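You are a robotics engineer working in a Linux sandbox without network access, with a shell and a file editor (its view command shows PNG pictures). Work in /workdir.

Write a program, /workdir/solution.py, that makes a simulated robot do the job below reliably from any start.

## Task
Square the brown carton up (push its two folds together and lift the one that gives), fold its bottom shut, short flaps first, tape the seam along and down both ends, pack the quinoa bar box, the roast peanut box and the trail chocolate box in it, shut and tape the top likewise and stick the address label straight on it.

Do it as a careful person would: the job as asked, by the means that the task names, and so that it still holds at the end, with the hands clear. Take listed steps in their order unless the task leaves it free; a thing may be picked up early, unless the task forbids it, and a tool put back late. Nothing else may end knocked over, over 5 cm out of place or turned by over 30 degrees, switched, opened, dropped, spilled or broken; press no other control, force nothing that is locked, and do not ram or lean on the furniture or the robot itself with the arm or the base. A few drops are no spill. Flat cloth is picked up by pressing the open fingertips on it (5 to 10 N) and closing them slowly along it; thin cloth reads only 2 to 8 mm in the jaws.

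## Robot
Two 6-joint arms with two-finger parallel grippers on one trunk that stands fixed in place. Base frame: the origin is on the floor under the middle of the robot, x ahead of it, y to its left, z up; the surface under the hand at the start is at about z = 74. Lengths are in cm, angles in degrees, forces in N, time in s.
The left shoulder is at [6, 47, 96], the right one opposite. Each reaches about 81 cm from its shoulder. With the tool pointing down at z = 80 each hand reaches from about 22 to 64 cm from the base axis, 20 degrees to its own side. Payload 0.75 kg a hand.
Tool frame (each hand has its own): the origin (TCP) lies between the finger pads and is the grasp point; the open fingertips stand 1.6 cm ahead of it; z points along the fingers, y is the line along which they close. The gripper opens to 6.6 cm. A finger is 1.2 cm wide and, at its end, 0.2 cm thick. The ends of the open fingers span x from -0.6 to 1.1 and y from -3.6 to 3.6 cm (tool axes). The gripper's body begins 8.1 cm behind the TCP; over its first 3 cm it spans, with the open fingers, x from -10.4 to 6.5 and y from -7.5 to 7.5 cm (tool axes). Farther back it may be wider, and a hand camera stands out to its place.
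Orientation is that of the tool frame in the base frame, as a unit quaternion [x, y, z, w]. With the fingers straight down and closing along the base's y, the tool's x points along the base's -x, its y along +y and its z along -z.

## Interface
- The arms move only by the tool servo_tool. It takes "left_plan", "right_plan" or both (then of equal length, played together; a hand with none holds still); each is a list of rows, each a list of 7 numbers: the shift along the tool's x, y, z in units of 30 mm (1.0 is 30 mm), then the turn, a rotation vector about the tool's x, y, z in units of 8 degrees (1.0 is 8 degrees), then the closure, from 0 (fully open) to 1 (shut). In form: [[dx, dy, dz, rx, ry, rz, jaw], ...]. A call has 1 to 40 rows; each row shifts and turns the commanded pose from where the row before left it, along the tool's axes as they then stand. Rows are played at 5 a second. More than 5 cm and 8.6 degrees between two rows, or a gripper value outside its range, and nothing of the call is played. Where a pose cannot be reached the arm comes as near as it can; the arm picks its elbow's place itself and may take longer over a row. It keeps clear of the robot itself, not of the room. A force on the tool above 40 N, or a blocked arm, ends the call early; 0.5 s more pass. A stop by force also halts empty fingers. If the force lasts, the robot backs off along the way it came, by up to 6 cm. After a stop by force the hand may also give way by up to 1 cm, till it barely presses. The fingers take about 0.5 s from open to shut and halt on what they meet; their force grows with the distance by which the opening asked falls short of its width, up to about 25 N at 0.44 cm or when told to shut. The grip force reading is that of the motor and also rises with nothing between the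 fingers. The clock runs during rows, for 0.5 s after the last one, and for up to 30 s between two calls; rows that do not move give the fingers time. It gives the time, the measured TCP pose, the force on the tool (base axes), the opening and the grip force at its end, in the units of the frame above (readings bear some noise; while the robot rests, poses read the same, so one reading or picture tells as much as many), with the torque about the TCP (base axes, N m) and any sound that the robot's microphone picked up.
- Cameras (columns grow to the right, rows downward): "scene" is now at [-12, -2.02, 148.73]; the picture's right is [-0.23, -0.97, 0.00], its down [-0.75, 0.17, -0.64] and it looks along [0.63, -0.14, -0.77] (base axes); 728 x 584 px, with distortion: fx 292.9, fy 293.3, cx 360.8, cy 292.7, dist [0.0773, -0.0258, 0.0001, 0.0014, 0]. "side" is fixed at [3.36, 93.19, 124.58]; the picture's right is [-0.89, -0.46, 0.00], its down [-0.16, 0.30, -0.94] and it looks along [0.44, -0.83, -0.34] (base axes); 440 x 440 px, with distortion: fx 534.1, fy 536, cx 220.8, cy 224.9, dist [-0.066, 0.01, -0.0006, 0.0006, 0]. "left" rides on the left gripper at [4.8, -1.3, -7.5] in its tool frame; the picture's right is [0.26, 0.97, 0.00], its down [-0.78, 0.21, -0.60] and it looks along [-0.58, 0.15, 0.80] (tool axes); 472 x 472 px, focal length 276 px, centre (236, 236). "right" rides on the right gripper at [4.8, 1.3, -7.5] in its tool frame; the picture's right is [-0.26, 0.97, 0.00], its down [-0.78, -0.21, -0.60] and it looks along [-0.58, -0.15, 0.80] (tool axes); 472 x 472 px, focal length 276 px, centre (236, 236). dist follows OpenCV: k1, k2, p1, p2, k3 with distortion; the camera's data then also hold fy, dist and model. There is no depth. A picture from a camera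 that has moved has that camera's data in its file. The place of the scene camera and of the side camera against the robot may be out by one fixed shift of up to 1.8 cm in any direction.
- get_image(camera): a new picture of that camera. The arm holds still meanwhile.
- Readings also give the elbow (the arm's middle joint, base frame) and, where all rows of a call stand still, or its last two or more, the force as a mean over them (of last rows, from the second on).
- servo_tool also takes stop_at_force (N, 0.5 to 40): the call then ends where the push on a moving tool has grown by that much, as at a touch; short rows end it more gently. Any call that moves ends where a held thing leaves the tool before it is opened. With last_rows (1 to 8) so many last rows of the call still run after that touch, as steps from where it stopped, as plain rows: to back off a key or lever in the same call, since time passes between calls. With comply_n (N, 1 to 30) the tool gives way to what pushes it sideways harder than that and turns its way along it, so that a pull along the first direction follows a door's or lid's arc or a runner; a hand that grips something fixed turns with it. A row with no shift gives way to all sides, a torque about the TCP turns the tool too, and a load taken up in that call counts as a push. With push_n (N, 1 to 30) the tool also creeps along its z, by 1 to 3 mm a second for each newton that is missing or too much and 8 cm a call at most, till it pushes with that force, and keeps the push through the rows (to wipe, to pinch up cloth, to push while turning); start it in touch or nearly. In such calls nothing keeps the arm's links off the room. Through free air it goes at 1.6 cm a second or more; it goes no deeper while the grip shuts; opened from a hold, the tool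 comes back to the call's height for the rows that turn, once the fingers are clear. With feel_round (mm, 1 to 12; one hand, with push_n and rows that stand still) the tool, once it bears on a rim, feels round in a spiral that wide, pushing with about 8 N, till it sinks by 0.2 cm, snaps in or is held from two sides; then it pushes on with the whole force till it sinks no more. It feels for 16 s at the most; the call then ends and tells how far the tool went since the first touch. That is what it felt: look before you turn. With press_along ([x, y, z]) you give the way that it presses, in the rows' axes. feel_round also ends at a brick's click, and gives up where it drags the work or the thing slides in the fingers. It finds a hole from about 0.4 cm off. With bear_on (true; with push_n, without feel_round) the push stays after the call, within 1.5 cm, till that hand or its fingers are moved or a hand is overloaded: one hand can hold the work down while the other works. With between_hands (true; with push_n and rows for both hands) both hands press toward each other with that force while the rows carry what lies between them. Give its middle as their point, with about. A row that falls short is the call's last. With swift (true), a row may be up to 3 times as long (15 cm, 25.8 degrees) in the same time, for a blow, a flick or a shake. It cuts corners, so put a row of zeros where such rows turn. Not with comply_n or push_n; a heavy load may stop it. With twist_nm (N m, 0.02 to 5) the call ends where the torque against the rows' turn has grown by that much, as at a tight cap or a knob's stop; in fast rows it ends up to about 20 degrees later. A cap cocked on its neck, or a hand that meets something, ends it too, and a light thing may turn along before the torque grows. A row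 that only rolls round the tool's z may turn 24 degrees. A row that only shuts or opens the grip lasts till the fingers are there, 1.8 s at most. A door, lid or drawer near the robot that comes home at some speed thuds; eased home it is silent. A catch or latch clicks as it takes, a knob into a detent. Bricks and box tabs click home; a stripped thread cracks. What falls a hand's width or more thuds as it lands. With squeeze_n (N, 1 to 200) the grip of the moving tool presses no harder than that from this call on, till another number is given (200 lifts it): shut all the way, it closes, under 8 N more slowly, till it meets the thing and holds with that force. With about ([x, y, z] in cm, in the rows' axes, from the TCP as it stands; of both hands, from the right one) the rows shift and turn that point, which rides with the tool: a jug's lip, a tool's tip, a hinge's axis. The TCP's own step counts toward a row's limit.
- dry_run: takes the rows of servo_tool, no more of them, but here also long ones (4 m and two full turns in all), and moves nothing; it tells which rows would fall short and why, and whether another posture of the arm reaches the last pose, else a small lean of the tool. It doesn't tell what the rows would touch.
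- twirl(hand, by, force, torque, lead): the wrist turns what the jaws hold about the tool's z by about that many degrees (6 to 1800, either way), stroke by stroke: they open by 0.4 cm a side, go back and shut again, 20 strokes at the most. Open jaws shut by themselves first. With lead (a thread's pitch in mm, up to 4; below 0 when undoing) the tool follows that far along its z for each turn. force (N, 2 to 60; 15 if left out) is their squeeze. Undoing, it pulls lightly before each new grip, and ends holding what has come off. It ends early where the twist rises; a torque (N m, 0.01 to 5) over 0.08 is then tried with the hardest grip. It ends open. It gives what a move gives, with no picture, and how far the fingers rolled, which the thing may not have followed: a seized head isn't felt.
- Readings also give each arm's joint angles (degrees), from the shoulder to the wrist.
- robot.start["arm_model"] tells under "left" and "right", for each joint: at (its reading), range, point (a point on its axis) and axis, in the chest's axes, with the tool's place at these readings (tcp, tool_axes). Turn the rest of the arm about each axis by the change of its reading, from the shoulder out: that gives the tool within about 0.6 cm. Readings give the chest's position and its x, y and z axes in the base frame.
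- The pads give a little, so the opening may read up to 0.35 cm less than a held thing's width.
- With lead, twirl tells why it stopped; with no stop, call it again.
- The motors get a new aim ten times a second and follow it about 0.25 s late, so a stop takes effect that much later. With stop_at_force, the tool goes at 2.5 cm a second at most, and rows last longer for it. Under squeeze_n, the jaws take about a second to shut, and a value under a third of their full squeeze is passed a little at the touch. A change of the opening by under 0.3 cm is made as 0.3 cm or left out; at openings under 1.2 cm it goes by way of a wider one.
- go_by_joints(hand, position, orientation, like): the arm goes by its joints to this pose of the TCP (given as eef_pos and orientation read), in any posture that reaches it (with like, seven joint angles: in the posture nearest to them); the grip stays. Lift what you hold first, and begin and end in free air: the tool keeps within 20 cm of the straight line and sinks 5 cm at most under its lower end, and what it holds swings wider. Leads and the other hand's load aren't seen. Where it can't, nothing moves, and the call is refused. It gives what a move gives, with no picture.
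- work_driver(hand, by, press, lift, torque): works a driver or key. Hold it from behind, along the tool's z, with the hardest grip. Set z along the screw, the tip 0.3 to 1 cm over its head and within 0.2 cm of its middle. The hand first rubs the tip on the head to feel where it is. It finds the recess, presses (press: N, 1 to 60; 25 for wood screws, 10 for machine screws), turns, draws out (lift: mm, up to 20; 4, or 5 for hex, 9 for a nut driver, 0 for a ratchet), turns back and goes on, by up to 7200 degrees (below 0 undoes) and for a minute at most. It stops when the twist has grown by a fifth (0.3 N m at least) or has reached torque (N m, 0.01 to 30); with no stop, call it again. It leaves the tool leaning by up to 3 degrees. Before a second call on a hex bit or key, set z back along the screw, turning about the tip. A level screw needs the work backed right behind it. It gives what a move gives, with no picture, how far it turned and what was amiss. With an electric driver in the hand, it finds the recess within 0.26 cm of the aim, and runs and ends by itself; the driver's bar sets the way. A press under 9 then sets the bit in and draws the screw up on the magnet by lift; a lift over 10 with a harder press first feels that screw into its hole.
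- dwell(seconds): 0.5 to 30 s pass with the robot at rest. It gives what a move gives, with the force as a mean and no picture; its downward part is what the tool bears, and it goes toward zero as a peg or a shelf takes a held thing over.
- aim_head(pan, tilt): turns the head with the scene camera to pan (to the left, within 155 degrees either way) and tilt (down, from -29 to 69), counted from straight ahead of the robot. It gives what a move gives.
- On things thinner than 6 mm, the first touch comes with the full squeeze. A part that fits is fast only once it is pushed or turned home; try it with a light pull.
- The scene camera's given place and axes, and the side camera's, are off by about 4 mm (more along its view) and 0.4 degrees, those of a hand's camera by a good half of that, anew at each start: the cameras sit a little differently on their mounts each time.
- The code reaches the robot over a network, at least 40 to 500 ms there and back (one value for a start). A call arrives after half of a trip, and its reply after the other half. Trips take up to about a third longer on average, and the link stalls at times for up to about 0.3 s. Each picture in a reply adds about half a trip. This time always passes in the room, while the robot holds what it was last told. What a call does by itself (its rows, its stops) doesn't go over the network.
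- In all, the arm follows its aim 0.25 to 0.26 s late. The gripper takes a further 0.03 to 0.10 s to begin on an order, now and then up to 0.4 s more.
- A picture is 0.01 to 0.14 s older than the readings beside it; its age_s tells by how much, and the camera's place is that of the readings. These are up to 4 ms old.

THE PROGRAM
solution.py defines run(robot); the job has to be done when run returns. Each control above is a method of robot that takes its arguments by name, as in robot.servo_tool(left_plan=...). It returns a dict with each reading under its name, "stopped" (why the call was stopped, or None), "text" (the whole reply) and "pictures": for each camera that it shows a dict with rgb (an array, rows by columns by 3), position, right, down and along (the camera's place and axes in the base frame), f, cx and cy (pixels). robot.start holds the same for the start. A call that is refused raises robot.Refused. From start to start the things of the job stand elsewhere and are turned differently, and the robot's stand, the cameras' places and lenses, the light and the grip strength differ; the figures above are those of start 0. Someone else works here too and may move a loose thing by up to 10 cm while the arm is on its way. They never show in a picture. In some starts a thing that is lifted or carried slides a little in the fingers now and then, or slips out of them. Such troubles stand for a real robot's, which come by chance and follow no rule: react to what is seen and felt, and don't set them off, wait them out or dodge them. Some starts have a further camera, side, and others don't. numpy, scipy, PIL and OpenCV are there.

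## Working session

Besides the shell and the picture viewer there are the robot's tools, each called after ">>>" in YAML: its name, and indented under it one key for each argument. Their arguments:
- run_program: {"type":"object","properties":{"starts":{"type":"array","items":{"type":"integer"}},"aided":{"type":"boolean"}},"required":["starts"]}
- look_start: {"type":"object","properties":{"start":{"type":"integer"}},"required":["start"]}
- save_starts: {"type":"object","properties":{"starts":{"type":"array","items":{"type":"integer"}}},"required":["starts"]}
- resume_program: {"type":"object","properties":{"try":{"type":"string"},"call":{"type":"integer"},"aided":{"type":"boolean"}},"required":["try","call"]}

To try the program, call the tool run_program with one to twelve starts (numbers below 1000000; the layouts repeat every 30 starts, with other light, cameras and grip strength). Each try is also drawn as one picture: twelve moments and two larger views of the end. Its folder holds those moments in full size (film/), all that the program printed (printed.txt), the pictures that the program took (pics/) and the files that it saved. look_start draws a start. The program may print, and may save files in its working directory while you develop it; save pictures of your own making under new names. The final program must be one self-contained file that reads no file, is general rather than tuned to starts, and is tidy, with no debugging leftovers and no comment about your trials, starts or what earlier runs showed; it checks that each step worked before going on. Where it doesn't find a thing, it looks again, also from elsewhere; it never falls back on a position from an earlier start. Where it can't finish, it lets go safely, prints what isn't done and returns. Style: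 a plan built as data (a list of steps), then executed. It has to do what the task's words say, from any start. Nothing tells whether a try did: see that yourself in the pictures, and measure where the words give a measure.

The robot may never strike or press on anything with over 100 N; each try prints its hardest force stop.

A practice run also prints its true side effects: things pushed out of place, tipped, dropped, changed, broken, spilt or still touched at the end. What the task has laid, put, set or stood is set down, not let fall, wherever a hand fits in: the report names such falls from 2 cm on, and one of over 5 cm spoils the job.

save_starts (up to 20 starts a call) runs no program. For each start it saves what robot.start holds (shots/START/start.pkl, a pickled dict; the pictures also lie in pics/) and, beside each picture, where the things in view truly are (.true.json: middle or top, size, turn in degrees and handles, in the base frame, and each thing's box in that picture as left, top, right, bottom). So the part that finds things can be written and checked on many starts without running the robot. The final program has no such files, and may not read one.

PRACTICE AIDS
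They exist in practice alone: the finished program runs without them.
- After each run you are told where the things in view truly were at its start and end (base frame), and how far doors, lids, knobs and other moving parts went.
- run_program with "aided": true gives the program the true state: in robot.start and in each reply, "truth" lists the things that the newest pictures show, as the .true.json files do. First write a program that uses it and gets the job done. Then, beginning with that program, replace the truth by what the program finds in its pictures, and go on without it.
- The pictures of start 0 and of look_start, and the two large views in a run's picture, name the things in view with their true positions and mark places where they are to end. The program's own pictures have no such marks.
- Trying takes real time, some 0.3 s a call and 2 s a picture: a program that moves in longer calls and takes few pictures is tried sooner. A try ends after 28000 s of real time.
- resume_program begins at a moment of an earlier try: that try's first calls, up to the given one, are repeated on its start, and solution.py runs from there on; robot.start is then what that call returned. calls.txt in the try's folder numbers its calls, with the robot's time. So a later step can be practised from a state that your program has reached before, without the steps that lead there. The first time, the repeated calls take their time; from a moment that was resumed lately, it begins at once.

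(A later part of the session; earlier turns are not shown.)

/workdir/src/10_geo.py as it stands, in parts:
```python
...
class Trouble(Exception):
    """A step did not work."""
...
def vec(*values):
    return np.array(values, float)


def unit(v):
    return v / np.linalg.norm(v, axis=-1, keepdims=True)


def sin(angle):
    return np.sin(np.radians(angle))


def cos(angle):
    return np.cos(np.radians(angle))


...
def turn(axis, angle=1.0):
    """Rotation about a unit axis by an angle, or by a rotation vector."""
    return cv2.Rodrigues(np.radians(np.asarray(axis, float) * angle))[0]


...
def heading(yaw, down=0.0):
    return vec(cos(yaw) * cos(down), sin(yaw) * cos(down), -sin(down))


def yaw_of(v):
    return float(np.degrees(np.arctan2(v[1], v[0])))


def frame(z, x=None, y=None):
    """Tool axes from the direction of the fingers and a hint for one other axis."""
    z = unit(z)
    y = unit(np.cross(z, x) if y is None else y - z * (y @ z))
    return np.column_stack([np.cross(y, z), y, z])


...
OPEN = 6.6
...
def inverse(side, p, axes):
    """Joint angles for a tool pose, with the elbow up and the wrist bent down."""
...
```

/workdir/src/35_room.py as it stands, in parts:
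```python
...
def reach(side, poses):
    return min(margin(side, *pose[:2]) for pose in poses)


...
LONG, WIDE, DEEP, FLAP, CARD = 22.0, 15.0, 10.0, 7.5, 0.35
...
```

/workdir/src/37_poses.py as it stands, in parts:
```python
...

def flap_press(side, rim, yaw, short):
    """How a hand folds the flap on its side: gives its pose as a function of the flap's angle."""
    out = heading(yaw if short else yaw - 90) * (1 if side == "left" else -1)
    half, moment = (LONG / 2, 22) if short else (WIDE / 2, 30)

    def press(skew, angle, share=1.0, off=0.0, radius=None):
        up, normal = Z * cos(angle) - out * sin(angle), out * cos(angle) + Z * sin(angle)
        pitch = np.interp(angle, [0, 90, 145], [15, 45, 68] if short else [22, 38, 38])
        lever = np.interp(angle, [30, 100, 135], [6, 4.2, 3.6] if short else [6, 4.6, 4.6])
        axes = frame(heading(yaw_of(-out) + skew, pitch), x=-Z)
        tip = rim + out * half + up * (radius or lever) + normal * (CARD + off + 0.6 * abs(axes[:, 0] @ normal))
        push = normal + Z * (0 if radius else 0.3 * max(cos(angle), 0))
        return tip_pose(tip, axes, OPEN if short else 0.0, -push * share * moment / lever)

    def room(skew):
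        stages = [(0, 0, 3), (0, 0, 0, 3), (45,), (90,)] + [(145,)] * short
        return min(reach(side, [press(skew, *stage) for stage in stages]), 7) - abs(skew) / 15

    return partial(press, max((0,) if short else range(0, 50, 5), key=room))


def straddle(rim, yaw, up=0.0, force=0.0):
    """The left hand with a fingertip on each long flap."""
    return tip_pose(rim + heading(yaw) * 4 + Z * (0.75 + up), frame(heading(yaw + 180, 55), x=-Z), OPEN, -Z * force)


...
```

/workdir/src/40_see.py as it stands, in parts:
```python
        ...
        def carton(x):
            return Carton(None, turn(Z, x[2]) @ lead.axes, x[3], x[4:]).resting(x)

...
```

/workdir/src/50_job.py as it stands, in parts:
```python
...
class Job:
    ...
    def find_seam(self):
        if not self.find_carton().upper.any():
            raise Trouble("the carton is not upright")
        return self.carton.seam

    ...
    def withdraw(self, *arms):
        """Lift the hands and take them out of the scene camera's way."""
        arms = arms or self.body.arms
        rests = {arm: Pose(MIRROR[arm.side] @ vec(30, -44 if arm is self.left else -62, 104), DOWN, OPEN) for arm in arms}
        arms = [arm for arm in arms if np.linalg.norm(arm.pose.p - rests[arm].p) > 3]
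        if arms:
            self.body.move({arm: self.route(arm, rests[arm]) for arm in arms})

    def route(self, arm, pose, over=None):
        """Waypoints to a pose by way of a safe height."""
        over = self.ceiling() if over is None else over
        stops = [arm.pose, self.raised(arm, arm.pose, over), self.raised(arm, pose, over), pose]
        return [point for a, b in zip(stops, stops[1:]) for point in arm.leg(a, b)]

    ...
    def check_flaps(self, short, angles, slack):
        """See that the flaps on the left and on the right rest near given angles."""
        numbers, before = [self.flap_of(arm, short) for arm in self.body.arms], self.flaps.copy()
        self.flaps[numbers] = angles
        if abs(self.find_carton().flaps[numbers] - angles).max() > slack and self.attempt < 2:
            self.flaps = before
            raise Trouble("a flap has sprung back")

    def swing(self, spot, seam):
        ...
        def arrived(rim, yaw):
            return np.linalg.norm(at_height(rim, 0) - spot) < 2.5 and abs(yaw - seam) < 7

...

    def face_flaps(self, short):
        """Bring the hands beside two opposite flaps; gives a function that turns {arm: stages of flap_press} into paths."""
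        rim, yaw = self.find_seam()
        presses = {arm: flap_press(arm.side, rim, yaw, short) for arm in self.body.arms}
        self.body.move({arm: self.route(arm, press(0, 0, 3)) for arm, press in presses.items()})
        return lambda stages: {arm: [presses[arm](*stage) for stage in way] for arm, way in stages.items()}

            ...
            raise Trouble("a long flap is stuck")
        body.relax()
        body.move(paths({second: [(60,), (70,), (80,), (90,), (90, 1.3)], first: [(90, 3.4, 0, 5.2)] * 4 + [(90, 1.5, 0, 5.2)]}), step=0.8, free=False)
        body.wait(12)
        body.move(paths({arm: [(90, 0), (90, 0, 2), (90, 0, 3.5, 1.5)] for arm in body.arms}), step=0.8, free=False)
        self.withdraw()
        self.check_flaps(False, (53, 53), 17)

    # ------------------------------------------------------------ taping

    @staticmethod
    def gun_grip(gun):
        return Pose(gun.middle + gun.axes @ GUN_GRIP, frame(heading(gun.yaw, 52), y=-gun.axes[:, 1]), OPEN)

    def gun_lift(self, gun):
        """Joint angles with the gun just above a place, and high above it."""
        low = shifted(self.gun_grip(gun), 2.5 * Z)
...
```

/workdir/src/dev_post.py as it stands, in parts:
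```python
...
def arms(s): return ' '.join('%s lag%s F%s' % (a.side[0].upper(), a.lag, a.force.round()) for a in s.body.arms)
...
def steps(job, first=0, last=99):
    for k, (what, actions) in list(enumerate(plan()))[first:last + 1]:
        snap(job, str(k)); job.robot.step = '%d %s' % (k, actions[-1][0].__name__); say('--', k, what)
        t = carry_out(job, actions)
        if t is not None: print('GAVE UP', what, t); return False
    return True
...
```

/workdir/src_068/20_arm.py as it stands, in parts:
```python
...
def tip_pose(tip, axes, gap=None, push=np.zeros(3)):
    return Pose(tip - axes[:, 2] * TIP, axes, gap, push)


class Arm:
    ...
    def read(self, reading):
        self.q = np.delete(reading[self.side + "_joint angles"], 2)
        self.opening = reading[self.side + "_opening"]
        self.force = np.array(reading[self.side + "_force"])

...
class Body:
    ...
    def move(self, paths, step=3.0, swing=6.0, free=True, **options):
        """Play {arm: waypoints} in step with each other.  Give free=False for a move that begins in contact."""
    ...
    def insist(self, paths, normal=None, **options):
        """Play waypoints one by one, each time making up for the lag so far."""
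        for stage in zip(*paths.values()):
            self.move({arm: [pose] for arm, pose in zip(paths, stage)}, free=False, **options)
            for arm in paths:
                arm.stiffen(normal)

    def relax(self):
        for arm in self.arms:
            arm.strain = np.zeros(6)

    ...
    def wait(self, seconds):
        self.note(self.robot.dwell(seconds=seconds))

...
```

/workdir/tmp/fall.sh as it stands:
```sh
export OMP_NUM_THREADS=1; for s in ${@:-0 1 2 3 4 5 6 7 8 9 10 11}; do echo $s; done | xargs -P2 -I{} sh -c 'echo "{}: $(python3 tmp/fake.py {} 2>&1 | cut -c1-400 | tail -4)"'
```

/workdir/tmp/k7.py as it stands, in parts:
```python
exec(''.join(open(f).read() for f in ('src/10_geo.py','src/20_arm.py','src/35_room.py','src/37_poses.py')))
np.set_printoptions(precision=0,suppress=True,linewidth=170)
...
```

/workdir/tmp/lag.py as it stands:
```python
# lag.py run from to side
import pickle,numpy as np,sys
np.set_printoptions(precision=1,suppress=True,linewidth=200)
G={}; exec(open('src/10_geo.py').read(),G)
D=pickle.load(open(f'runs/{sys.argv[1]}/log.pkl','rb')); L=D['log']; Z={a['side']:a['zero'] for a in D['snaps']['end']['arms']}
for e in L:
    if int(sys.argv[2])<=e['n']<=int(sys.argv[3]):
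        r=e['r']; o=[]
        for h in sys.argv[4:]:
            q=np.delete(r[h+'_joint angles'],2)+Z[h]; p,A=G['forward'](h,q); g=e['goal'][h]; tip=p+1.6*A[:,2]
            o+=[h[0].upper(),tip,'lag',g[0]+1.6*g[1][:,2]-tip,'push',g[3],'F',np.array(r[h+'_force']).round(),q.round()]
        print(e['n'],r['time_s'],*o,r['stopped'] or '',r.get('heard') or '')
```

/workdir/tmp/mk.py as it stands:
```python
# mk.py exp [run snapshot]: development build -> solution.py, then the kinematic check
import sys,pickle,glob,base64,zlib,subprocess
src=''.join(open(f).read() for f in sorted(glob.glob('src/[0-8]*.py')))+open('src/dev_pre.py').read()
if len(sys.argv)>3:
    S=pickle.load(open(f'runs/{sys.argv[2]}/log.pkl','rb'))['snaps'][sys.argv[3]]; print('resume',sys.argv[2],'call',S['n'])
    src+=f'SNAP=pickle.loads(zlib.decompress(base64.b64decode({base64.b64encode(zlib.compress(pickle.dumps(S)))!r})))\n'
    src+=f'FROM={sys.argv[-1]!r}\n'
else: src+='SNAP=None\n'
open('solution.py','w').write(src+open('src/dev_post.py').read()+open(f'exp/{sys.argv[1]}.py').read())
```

View /workdir/tmp/t.png

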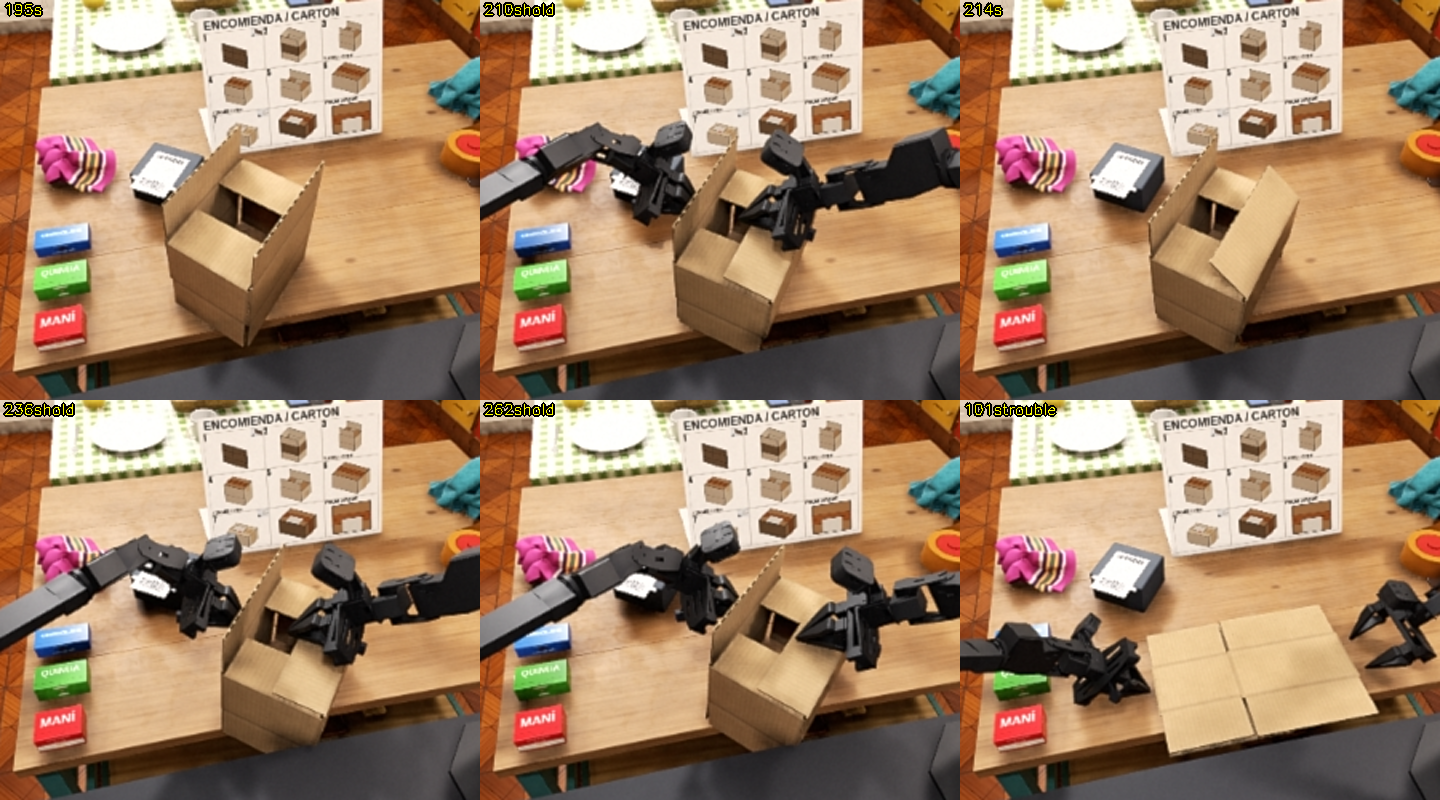

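```bash
cd /workdir && python3 tmp/lag.py 069_start0 99 113 left right | cut -c1-330; python3 tmp/lag.py 069_start0 196 212 left right | cut -c1-330; cat runs/069_start0/printed.txt | head -20
```

```text
99 280.8 L [36.3 -3.3 76.1] lag [-0.2  0.1  0.1] push [0. 0. 0.] F [-2.  2.  2.] [ 49.  45.  91.  77.  28. -17.] R [ 36.3 -45.   76.6] lag [-0.1 -0.  -0.1] push [0. 0. 0.] F [-2.  1.  2.] [ -24.   30.  125.   49.   59. -153.]  
100 283.7 L [36.8 -4.5 74.3] lag [-0.7 -0.9 -0.1] push [ 0. -8. -4.] F [1. 0. 3.] [ 50.  49.  87.  78.  28. -17.] R [ 36.4 -44.5  74.7] lag [-0.2  1.6 -0.2] push [-0.  9. -3.] F [-2.  1.  0.] [ -23.   33.  126.   53.   55. -156.] stopped in row 12 (left hand): the force on the tool passed its limit at 40 N (the readings are from
102 284.8 L [36.8 -4.5 74.3] lag [0. 0. 0.] push [0. 0. 0.] F [ 0. -0.  2.] [ 50.  49.  87.  78.  28. -17.] R [ 36.4 -44.5  74.7] lag [0. 0. 0.] push [0. 0. 0.] F [-1.  1.  2.] [ -23.   33.  126.   53.   55. -156.]  
103 286.4 L [36.5 -1.6 75.8] lag [ 0.3 -0.8  1.5] push [0. 0. 0.] F [ 3. -3. -4.] [ 48.  44.  93.  75.  29. -16.] R [ 36.3 -44.5  74.7] lag [ 0. -0. -0.] push [0. 0. 0.] F [-2.  1.  1.] [ -23.   33.  126.   53.   55. -156.]  
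104 292.7 L [ 30.   44.1 102.7] lag [-0.  -0.1 -0.3] push [0. 0. 0.] F [ 0. -0. -3.] [  7. -23. 116.   0.  86.   6.] R [ 36.3 -44.5  74.7] lag [ 0. -0. -0.] push [0. 0. 0.] F [-2.  1.  0.] [ -23.   33.  126.   53.   55. -156.]  
105 294.1 L [ 30.   44.1 102.7] lag [-0.  -0.1 -0.3] push [0. 0. 0.] F [ 0.  0. -2.] [  7. -23. 116.   0.  86.   6.] R [ 36.6 -46.9  77.8] lag [-0.3  0.3  0.1] push [0. 0. 0.] F [ 0.  0. -3.] [ -27.   28.  124.   48.   60. -151.]  
106 300.2 L [ 30.   44.1 102.7] lag [-0.  -0.1 -0.3] push [0. 0. 0.] F [ 0.  0. -3.] [  7. -23. 116.   0.  86.   6.] R [ 29.9 -62.1 102.7] lag [ 0.1  0.1 -0.3] push [0. 0. 0.] F [-0. -0. -2.] [-32. -15. 109.  -0.  85. -32.]  
109 313.9 L [36.1 -3.4 75.8] lag [0.1 0.1 0.4] push [0. 0. 0.] F [-3.  2.  3.] [ 49.  46.  91.  77.  29. -17.] R [ 36.1 -44.8  76.3] lag [ 0.  -0.2  0.2] push [0. 0. 0.] F [-2.  0.  0.] [ -24.   31.  125.   50.   59. -154.]  
110 317.1 L [35.9 -5.4 74.2] lag [ 0.3 -0.   0. ] push [ 0. -8. -4.] F [-2.  9. -2.] [ 51.  50.  86.  76.  27. -15.] R [ 36.1 -42.6  74.7] lag [ 0.1 -0.2 -0.2] push [-0.  9. -3.] F [ 1. -8.  4.] [ -20.   33.  126.   54.   55. -156.]  
111 319.6 L [36.  -5.5 74.2] lag [ 0.2  0.1 -0. ] push [  0. -20.  -4.] F [ 0. 18. -3.] [ 51.  50.  86.  77.  27. -15.] R [ 36.2 -41.5  80.3] lag [-0.  -0.1 -0.2] push [-0. 20.  0.] F [  2. -18.   3.] [ -18.   22.  128.   51.   59. -147.]  
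112 322.8 L [35.8 -5.4 74.1] lag [ 0.4 -0.   0.1] push [ 0. -6. -4.] F [-0.  5.  8.] [ 51.  50.  86.  77.  27. -15.] R [ 36.2 -35.8  87. ] lag [-0.  -0.  -0.3] push [-0.  6.  0.] F [ 2. -5.  2.] [  -8.    9.  130.   53.   62. -132.]  
196 584.8 L [45.2 -6.5 97.5] lag [-0.3  0.   0. ] push [0. 0. 0.] F [0. 0. 0.] [ 37.  53.  44.  69.  71. -90.] R [ 29.5 -22.4  97.3] lag [ 0.1 -0.1  0.2] push [0. 0. 0.] F [ 1. -0.  2.] [  27.  -23.  156.  115.   35. -134.]  
197 587.2 L [42.8 -8.7 94.4] lag [0.1 0.  0.1] push [0. 0. 0.] F [ 5. -4. -1.] [ 40.  53.  50.  71.  66. -95.] R [ 31.7 -20.3  97.6] lag [-0.1  0.  -0.1] push [0. 0. 0.] F [-2. -2.  0.] [  30.  -17.  151.  120.   34. -138.]  
198 588.3 L [42.6 -8.7 94.3] lag [0.2 0.  0.2] push [-3.4 -3.5  0. ] F [ 4.  1. -2.] [ 40.  53.  50.  72.  66. -95.] R [ 32.5 -19.5  97.4] lag [-0.1  0.   0.1] push [ 3.4  3.5 -2.3] F [-6. -4.  1.] [  31.  -15.  148.  119.   31. -135.]  
199 589.3 L [43.1 -8.5 94.5] lag [-0.3 -0.1  0. ] push [-3.3 -3.4  0. ] F [ 9.  0. -1.] [ 40.  53.  50.  72.  66. -95.] R [ 33.1 -18.7  97.3] lag [ 0.1  0.  -0.1] push [ 3.3  3.4 -3.1] F [-6. -6.  1.] [  33.  -14.  146.  116.   29. -132.]  
200 590.4 L [43.3 -8.4 94.5] lag [-0.5 -0.3  0. ] push [-3.  -3.1  0. ] F [ 5.  3. -1.] [ 40.  53.  50.  72.  66. -95.] R [ 33.8 -17.9  97. ] lag [ 0.  -0.  -0.1] push [ 3.   3.1 -3.8] F [-6. -7.  2.] [  34.  -12.  143.  114.   27. -129.]  
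201 591.4 L [43.3 -8.4 94.5] lag [-0.5 -0.3 -0. ] push [-2.7 -2.8  0. ] F [ 4.  5. -0.] [ 40.  53.  50.  72.  66. -94.] R [ 34.5 -17.4  96.4] lag [-0.1  0.  -0.1] push [ 2.8  2.9 -4.5] F [-7. -7.  4.] [  34.  -10.  141.  111.   25. -127.]  
202 592.4 L [43.4 -8.5 94.9] lag [-0.6 -0.2 -0.4] push [-2.2 -2.3  0. ] F [ 6.  2. -0.] [ 40.  53.  49.  71.  66. -94.] R [ 35.  -16.9  95.8] lag [-0.2 -0.1 -0.3] push [ 2.4  2.5 -5.1] F [-4. -6.  5.] [  35.   -8.  139.  110.   24. -125.]  
203 596.3 L [42.8 -8.6 97. ] lag [ 0.1 -0.   0.5] push [0. 0. 0.] F [ 7. -6. -1.] [ 40.  51.  48.  69.  67. -90.] R [ 35.4 -16.3  92.5] lag [ 0.3  0.2 -0.2] push [  0.    0.  -21.2] F [-2. -1. 30.] [  37.   -3.  136.   99.   19. -114.]  
204 597.4 L [ 40.6 -10.3  97. ] lag [1.5 0.9 0.5] push [-3.4 -3.5 -2.3] F [-1.  4.  0.] [ 43.  51.  47.  67.  66. -88.] R [ 35.3 -16.3  92.3] lag [0.3 0.2 0. ] push [  0.    0.  -21.2] F [-2. -1. 23.] [  37.   -2.  136.   99.   19. -114.]  
205 598.4 L [ 41.1 -10.4  97. ] lag [0.2 0.1 0.3] push [-3.3 -3.4 -3.1] F [-5.  6.  0.] [ 43.  52.  45.  65.  66. -86.] R [ 35.3 -16.3  92.3] lag [0.3 0.2 0. ] push [  0.    0.  -21.2] F [-2. -2. 22.] [  37.   -2.  136.   99.   19. -114.]  
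206 599.4 L [ 41.2 -10.5  96.5] lag [-0.6 -0.5  0.4] push [-3.  -3.1 -3.8] F [-3.  5.  1.] [ 44.  52.  45.  63.  65. -84.] R [ 35.3 -16.3  92.3] lag [0.3 0.2 0. ] push [  0.    0.  -21.2] F [-2. -1. 22.] [  37.   -2.  136.   99.   19. -114.]  
207 600.4 L [ 41.3 -10.9  96.3] lag [-1.2 -0.6  0. ] push [-2.8 -2.9 -4.5] F [-1.  8.  1.] [ 44.  52.  43.  60.  64. -82.] R [ 35.3 -16.3  92.3] lag [0.3 0.2 0. ] push [  0.    0.  -21.2] F [-2.  0. 21.] [  37.   -2.  136.   99.   19. -114.]  
208 601.5 L [ 40.6 -11.4  95.3] lag [-0.9 -0.5  0.2] push [-2.4 -2.5 -5.1] F [-1.  9.  0.] [ 45.  53.  43.  58.  64. -80.] R [ 35.3 -16.3  92.2] lag [0.3 0.2 0.1] push [  0.    0.  -21.2] F [-2. -0. 22.] [  37.   -2.  136.   99.   19. -114.]  
209 604.1 L [ 39.5 -11.9  90.4] lag [-0.4 -0.6  1.9] push [-0.  -0.  -8.1] F [-1.  3.  1.] [ 48.  57.  39.  49.  65. -74.] R [ 35.6 -16.2  92.5] lag [ 0.   0.1 -0.2] push [ 0.   0.  -9.4] F [ 1. -0.  2.] [  37.   -2.  136.  100.   19. -115.]  
211 617.0 L [ 39.5 -11.8  90.1] lag [-0.3 -0.7  2.2] push [-0.  -0.  -8.1] F [-3.  4.  1.] [ 48.  57.  39.  49.  65. -74.] R [ 35.6 -16.2  92.5] lag [ 0.   0.1 -0.2] push [ 0.   0.  -9.4] F [1. 1. 1.] [  37.   -2.  136.  100.   19. -115.]  
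212 620.1 L [ 41.3 -10.2  95.5] lag [0.1 0.  0.3] push [0. 0. 0.] F [ 3. -4. -2.] [ 45.  55.  34.  49.  71. -72.] R [ 33.1 -18.8  96.2] lag [ 0.  -0.  -0.4] push [0. 0. 0.] F [ 2.  2. -1.] [ 35. -14. 139.  76.  20. -92.]  
#100 5 square_up TROUBLE the move was stopped: stopped in row 12 (left hand): the force on the tool passed its limit at 40 N (the readings are from after the stop); the comman
#214 9 fold_long TROUBLE a flap has sprung back
#240 9 fold_long TROUBLE a flap has sprung back
#269 10 check_tape TROUBLE the move was stopped: stopped in row 16 (left hand): the force on the tool passed its limit at 44 N (the readings are from after the stop); the comman
#276 10 check_tape TROUBLE the left arm cannot reach that far
#283 10 check_tape TROUBLE the left arm cannot reach that far
#289 10 check_tape TROUBLE the left arm cannot reach that far
GAVE UP tape the bottom the left arm cannot reach that far
end at call 295 10 check_tape
```

```bash
cd /workdir && cp -r src src_069 && python3 - <<'E'
import re
p='src/37_poses.py'; s=open(p).read()
a=s.index('def flap_press'); b=s.index('def straddle')
s=s[:a]+'''def flap_press(side, rim, yaw, short, astride=False):
    """How a hand folds the flap on its side: gives its pose as a function of the flap's angle.

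    Astride, the upper fingertip folds, and the lower one ends on the wall, where it can brace the carton.
    """
    out = heading(yaw if short else yaw - 90) * (1 if side == "left" else -1)
    half, moment, levers = (LONG / 2, 22, [6, 4.2, 3.6]) if short else (WIDE / 2, 30, [6, 4.6, 4.6])
    pitches = [15, 32, 45, 68] if short else [22, 53, 51, 51] if astride else [22, 31, 38, 38]

    def press(skew, flip, angle, share=1.0, off=0.0, radius=None, brace=0.0):
        up, normal = Z * cos(angle) - out * sin(angle), out * cos(angle) + Z * sin(angle)
        pitch, lever = np.interp(angle, [0, 50, 90, 145], pitches), np.interp(angle, [30, 100, 135], levers)
        axes, lower = frame(heading(yaw_of(-out) + skew, pitch), x=-Z), heading(yaw_of(-out), pitch + 90)
        if astride:
            axes = turn(lower, -skew) @ frame(heading(yaw_of(-out), pitch), y=flip * lower)
        tip = rim + out * half + up * (radius or lever) + normal * (CARD + off + 0.6 * abs(axes[:, 0] @ normal))
        push = (normal + Z * (0 if radius else 0.3 * max(cos(angle), 0))) * share * moment / lever + out * brace * moment / levers[0]
        return tip_pose(tip + astride * lower * OPEN / 2, axes, OPEN if short or astride else 0.0, -push)

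    def room(style):
        stages = [(0, 0, 3), (0, 0, 0, 3), (25,), (50,), (90,), (90, 0, 3.5, 1.5)] + [(145,)] * short
        return min(reach(side, [press(*style, *stage) for stage in stages]), 7) - abs(style[0]) / 15

    return partial(press, *max(product((0,) if short else range(0, 50, 5), (1, -1)), key=room))


'''+s[b:]
open(p,'w').write(s)
E
cat > tmp/tb.py <<'E'
from lib import *
for x0,y in ((27,-14.5),(32.5,-12)):
  for z in (91.6,84.4):
    for dx,dy,yaw in ((0,0,136),(2,-1.5,130),(-2,1.5,142)):
      rim=vec(x0+9.5+dx,y+dy,z); o=[]
      for side in ('right','left'):
        for ast in (0,1):
          f=flap_press(side,rim,yaw,False,ast); P=[f(*s) for s in [(0,0,3),(0,),(25,),(50,),(90,),(90,0,3.5,1.5)]]
          o+=[side[0],ast,f.args,round(reach(side,P))]
          if ast: o+=[inverse(side,*P[0][:2])[3:].round(),inverse(side,*P[4][:2])[3:].round()]
      print(rim,yaw,*o)
E
cd tmp && python3 tb.py
```

```text
[ 36.5 -14.5  91.6] 136 r 0 (15, 1) 10 r 1 (10, -1) 9 [139.  36. -60.] [54. 18. 32.] l 0 (25, 1) 13 l 1 (20, 1) 10 [ 71.  74. -13.] [39. 62. -0.]
[ 38.5 -16.   91.6] 130 r 0 (15, 1) 7 r 1 (15, -1) 9 [135.  38. -57.] [62. 21. 25.] l 0 (45, 1) 15 l 1 (35, 1) 8 [ 75.  64. -16.] [ 45.  47. -10.]
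[ 34.5 -13.   91.6] 142 r 0 (10, 1) 8 r 1 (10, -1) 9 [127.  40. -54.] [57. 21. 26.] l 0 (10, 1) 14 l 1 (10, 1) 16 [ 71.  76. -16.] [39. 67.  4.]
[ 36.5 -14.5  84.4] 136 r 0 (35, 1) 15 r 1 (15, -1) 7 [141.  63. -79.] [102.  22. -21.] l 0 (25, 1) 8 l 1 (30, 1) 13 [ 84.  60. -34.] [ 53.  38. -18.]
[ 38.5 -16.   84.4] 130 r 0 (40, 1) 15 r 1 (20, -1) 8 [138.  64. -77.] [100.  26. -19.] l 0 (45, 1) 10 l 1 (45, 1) 9 [ 92.  52. -40.] [ 72.  27. -40.]
[ 34.5 -13.   84.4] 142 r 0 (30, 1) 14 r 1 (15, -1) 9 [132.  63. -77.] [ 96.  24. -20.] l 0 (10, 1) 9 l 1 (10, 1) 10 [ 73.  74. -24.] [42. 60. -3.]
[ 42.  -12.   91.6] 136 r 0 (15, 1) 12 r 1 (10, -1) 11 [136.  38. -60.] [50. 21. 34.] l 0 (35, 1) 15 l 1 (30, 1) 11 [ 74.  68. -18.] [44. 51. -9.]
[ 44.  -13.5  91.6] 130 r 0 (15, 1) 8 r 1 (15, -1) 14 [135.  39. -57.] [57. 24. 30.] l 0 (0, 1) -13 l 1 (45, 1) 8 [ 79.  58. -21.] [ 56.  38. -24.]
[ 40.  -10.5  91.6] 142 r 0 (10, 1) 10 r 1 (5, -1) 8 [139.  36. -63.] [43. 18. 40.] l 0 (15, 1) 11 l 1 (15, 1) 13 [ 71.  77. -15.] [39. 65.  0.]
[ 42.  -12.   84.4] 136 r 0 (25, 1) 15 r 1 (10, -1) 8 [149.  56. -78.] [91. 16. -9.] l 0 (35, 1) 10 l 1 (35, 1) 9 [ 83.  60. -33.] [ 57.  37. -25.]
[ 44.  -13.5  84.4] 130 r 0 (25, 1) 12 r 1 (15, -1) 12 [147.  56. -75.] [90. 20. -7.] l 0 (45, 1) 4 l 1 (45, 1) 2 [ 84.  57. -30.] [ 66.  34. -36.]
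[ 40.  -10.5  84.4] 142 r 0 (20, 1) 14 r 1 (10, -1) 11 [140.  56. -76.] [87. 19. -9.] l 0 (15, 1) 7 l 1 (20, 1) 11 [ 77.  69. -28.] [ 46.  49. -11.]
```

```bash
cd /workdir && python3 - <<'E'
p='src/50_job.py'; s=open(p).read()
a=s.index('    def face_flaps'); b=s.index('    # ------------------------------------------------------------ taping')
s=s[:a]+'''    def face_flaps(self, short, astride=None):
        """Bring the hands beside two opposite flaps; gives a function that turns {arm: stages of flap_press} into paths."""
        rim, yaw = self.find_seam()
        presses = {arm: flap_press(arm.side, rim, yaw, short, arm is astride) for arm in self.body.arms}
        self.body.move({arm: self.route(arm, press(0, 0, 3)) for arm, press in presses.items()})
        return lambda stages: {arm: [presses[arm](*stage) for stage in way] for arm, way in stages.items()}

    def break_crease(self, paths, folding, last, backing, stance):
        """Fold one flap to an angle against the other hand; stance gives that hand's stage for a share of the thrust."""
        for angle in range(10, last + 1, 10):
            self.body.insist(paths({folding: [(angle,)], backing: [stance(max(cos(angle), 0))]}), step=0.8, swing=4)
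            if folding.lag @ unit(folding.goal.push) > 2.2:
                raise Trouble("a flap is stuck")

    def fold_upright(self, paths, folding, last, backing, radius):
        """Fold one flap while the other hand backs the carton at a distance above the opposite crease."""
        self.body.move(paths({folding: [(0, 0, 2), (0, 0, 2), (0, 0)], backing: [(0, 0, 2), (0, 0, 2, radius), (0, 0, 0, radius)]}), step=0.8)
        self.break_crease(paths, folding, last, backing, lambda share: (0, share, 0, radius))

    def fold_short(self):
        """Break both creases, then hold the flaps well down in the carton, so that they spring back to level."""
        body, left, right = self.body, self.left, self.right
        paths = self.face_flaps(True)
        for folding, backing, radius in ((right, left, 3.0), (left, right, -0.8)):
            self.fold_upright(paths, folding, 110, backing, radius)
            body.wait(10)
            body.relax()
            body.move(paths({folding: [(98, 0.4), (60, 0), (60, 0, 2)],
                             backing: [(0, 0.2, 0, radius), (0, 0, 0, radius), (0, 0, 2, radius)]}), step=0.8, free=False)
        body.move(paths({left: [(60, 0, 2)] * 3 + [(60, 0)], right: [(0, 0, 2.5), (30, 0, 2), (60, 0, 2), (60, 0)]}), step=0.8)
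        body.insist(paths({arm: [(angle, min(1, (angle - 60) / 25)) for angle in np.linspace(60, 145, 9)[1:]] for arm in body.arms}), step=0.8)
        body.wait(12)
        body.relax()
        body.move(paths({arm: [(angle, 0) for angle in range(135, 94, -10)] + [(90, 0, 2)] for arm in body.arms}), step=0.8, free=False)
        self.withdraw()
        self.check_flaps(True, (88, 88), 20)

    def fold_long(self):
        """Fold one long flap, which presses the short ones level, then the other; hold both till they set."""
        body = self.body
        first, second = body.arms if self.attempt % 2 else body.arms[::-1]
        paths = self.face_flaps(False, first)
        self.fold_upright(paths, first, 90, second, 3.0)
        body.relax()
        body.move(paths({first: [(90, 1.8)], second: [(0, 0, 1.5, 3.0), (0, 0, 1.5), (0, 0)]}), step=0.8, free=False)
        self.break_crease(paths, second, 90, first, lambda share: (90, 1.8, 0, None, share))
        body.relax()
        body.move(paths({arm: [(90, 1.4)] for arm in body.arms}), free=False)
        body.wait(12)
        body.move(paths({arm: [(90, 0), (90, 0, 2), (90, 0, 3.5, 1.5)] for arm in body.arms}), step=0.8, free=False)
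        self.withdraw()
        self.check_flaps(False, (53, 53), 17)

'''+s[b:]
s=s.replace("- spot) < 2.5 and abs(yaw - seam) < 7","- spot) < 2 and abs(yaw - seam) < 7")
open(p,'w').write(s)
E
cat > exp/part.py <<'E'
PICS = 2
def dev(job):
    a, b = FROM.split('-'); steps(job, int(a), int(b))
E
sh tmp/fall.sh 0 3; python3 tmp/mk.py part 069_start0 9 9-10
```

```text
0: end at call 539 21 stick_label {('11 turn_over', 'right', 'platform'): 0.3}
3: end at call 540 21 stick_label 
resume 069_start0 call 194
```

>>> resume_program:
  try: "069_start0"
  call: 194
  aided: true

```text
start 0: the program ran to its end; ended at 877 s after 156 calls; force stops 1, the hardest at 40 N; side effects: none; picture: runs/070_start0/film.png
truly, at the start (base frame, cm): brown carton middle [43.7, -30.6, 74.2], turned -99.0 degrees; quinoa bar box middle [35.8, -8.7, 75.9], turned -24.0 degrees; brown carton inside top [39.3, -29.9, 81.8], turned -99.0 degrees; roast peanut box middle [36.1, 1.1, 76.0], turned 1.0 degrees; trail chocolate box middle [47.6, -3.7, 75.5], turned -84.0 degrees; address label middle [59.8, -2.3, 81.5], turned -124.0 degrees; brown carton left bottom flap middle [35.9, -25.8, 74.8], turned to 0.0 degrees (shut 90.0, open 0.0); brown carton front bottom flap middle [35.0, -29.2, 74.2], turned to 0.0 degrees (shut 90.0, open 0.0); brown carton left wall middle [44.3, -27.1, 74.8], turned to 2.0 degrees (shut 90.0, open 0.0); brown carton back bottom flap middle [32.7, -44.0, 75.1], turned to 0.0 degrees (shut 90.0, open 0.0); brown carton back wall middle [41.4, -45.4, 75.1], turned to 178.0 degrees (shut 90.0, open 0.0); brown carton left top flap middle [52.7, -28.4, 74.8], turned to 0.0 degrees (shut 90.0, open 0.0); brown carton front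 top flap middle [52.5, -31.9, 74.2], turned to 0.0 degrees (shut 90.0, open 0.0); brown carton back top flap middle [50.2, -46.7, 75.1], turned to 0.0 degrees (shut 90.0, open 0.0)
truly, at the end (base frame, cm): brown carton middle [32.4, -5.9, 86.6], turned -46.0 degrees; quinoa bar box middle [41.8, 17.8, 75.9], turned -90.0 degrees; brown carton inside top [38.0, -0.6, 91.1], turned -46.0 degrees; roast peanut box middle [32.2, 17.8, 76.0], turned -90.0 degrees; trail chocolate box middle [51.4, 18.1, 75.5], turned -90.0 degrees; address label middle [59.8, -2.3, 81.5], turned -124.0 degrees; brown carton right wall middle [45.6, -8.6, 86.6], turned to 90.9 degrees (shut 90.0, open 0.0); brown carton right bottom flap middle [42.9, -5.9, 91.3], turned to 90.2 degrees (shut 90.0, open 0.0); brown carton right top flap middle [45.6, -8.6, 78.2], turned to 0.1 degrees (shut 90.0, open 0.0); label feeder middle [62.0, -3.7, 77.7], turned -124.0 degrees; leaflet middle [79.9, -35.9, 87.3], turned -90.0 degrees; brown carton front bottom flap middle [35.2, -3.3, 91.7], turned to 90.3 degrees (shut 90.0, open 0.0); brown carton back bottom flap middle [40.6, 2.2, 91.7], turned to 90.3 degrees (shut 90.0, open 0.0); brown carton back wall middle [43.4, 4.8, 86.6], turned to 89.1 degrees (shut 90.0, open 0.0); brown carton front top flap middle [32.4, -6.0, 77.8], turned to -0.9 degrees (shut 90.0, open 0.0); brown carton back top flap middle [43.3, 4.8, 77.8], turned to 1.5 degrees (shut 90.0, open 0.0)
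truly, parts that move: brown carton left bottom flap turns from 90 (shut) to 0 (open) degrees: 0 at the start, 0 to 139 on the way, 90.1 at the end; brown carton front bottom flap turns from 90 (shut) to 0 (open) degrees: 0 at the start, -1.1 to 90.4 on the way, 90.3 at the end; brown carton left wall turns from 90 (shut) to 0 (open) degrees: 2 at the start, 2 to 135 on the way, 90.9 at the end; brown carton back bottom flap turns from 90 (shut) to 0 (open) degrees: 0 at the start, -1.4 to 90.4 on the way, 90.3 at the end; brown carton back wall turns from 90 (shut) to 0 (open) degrees: 178 at the start, 45 to 178 on the way, 89.1 at the end; brown carton left top flap turns from 90 (shut) to 0 (open) degrees: 0 at the start, 0 to 0 on the way, -0 at the end; brown carton front top flap turns from 90 (shut) to 0 (open) degrees: 0 at the start, -1.8 to 5.3 on the way, -0.9 at the end; brown carton back top flap turns from 90 (shut) to 0 (open) degrees: 0 at the start, -1.2 to 8.1 on the way, 1.5 at the end
#307 10 check_tape TROUBLE the right arm cannot reach that far
#308 10 check_tape TROUBLE the right arm cannot reach that far
#309 10 check_tape TROUBLE the right arm cannot reach that far
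#310 10 check_tape TROUBLE the right arm cannot reach that far
#320 10 check_tape TROUBLE the right arm cannot reach that far
#321 10 check_tape TROUBLE the right arm cannot reach that far
#322 10 check_tape TROUBLE the right arm cannot reach that far
#323 10 check_tape TROUBLE the right arm cannot reach that far
#333 10 check_tape TROUBLE the right arm cannot reach that far
#334 10 check_tape TROUBLE the right arm cannot reach that far
#335 10 check_tape TROUBLE the right arm cannot reach that far
#336 10 check_tape TROUBLE the right arm cannot reach that far
#346 10 check_tape TROUBLE the right arm cannot reach that far
#347 10 check_tape TROUBLE the right arm cannot reach that far
#348 10 check_tape TROUBLE the right arm cannot reach that far
#349 10 check_tape TROUBLE the right arm cannot reach that far
GAVE UP tape the bottom the right arm cannot reach that far
end at call 350 10 check_tape
```

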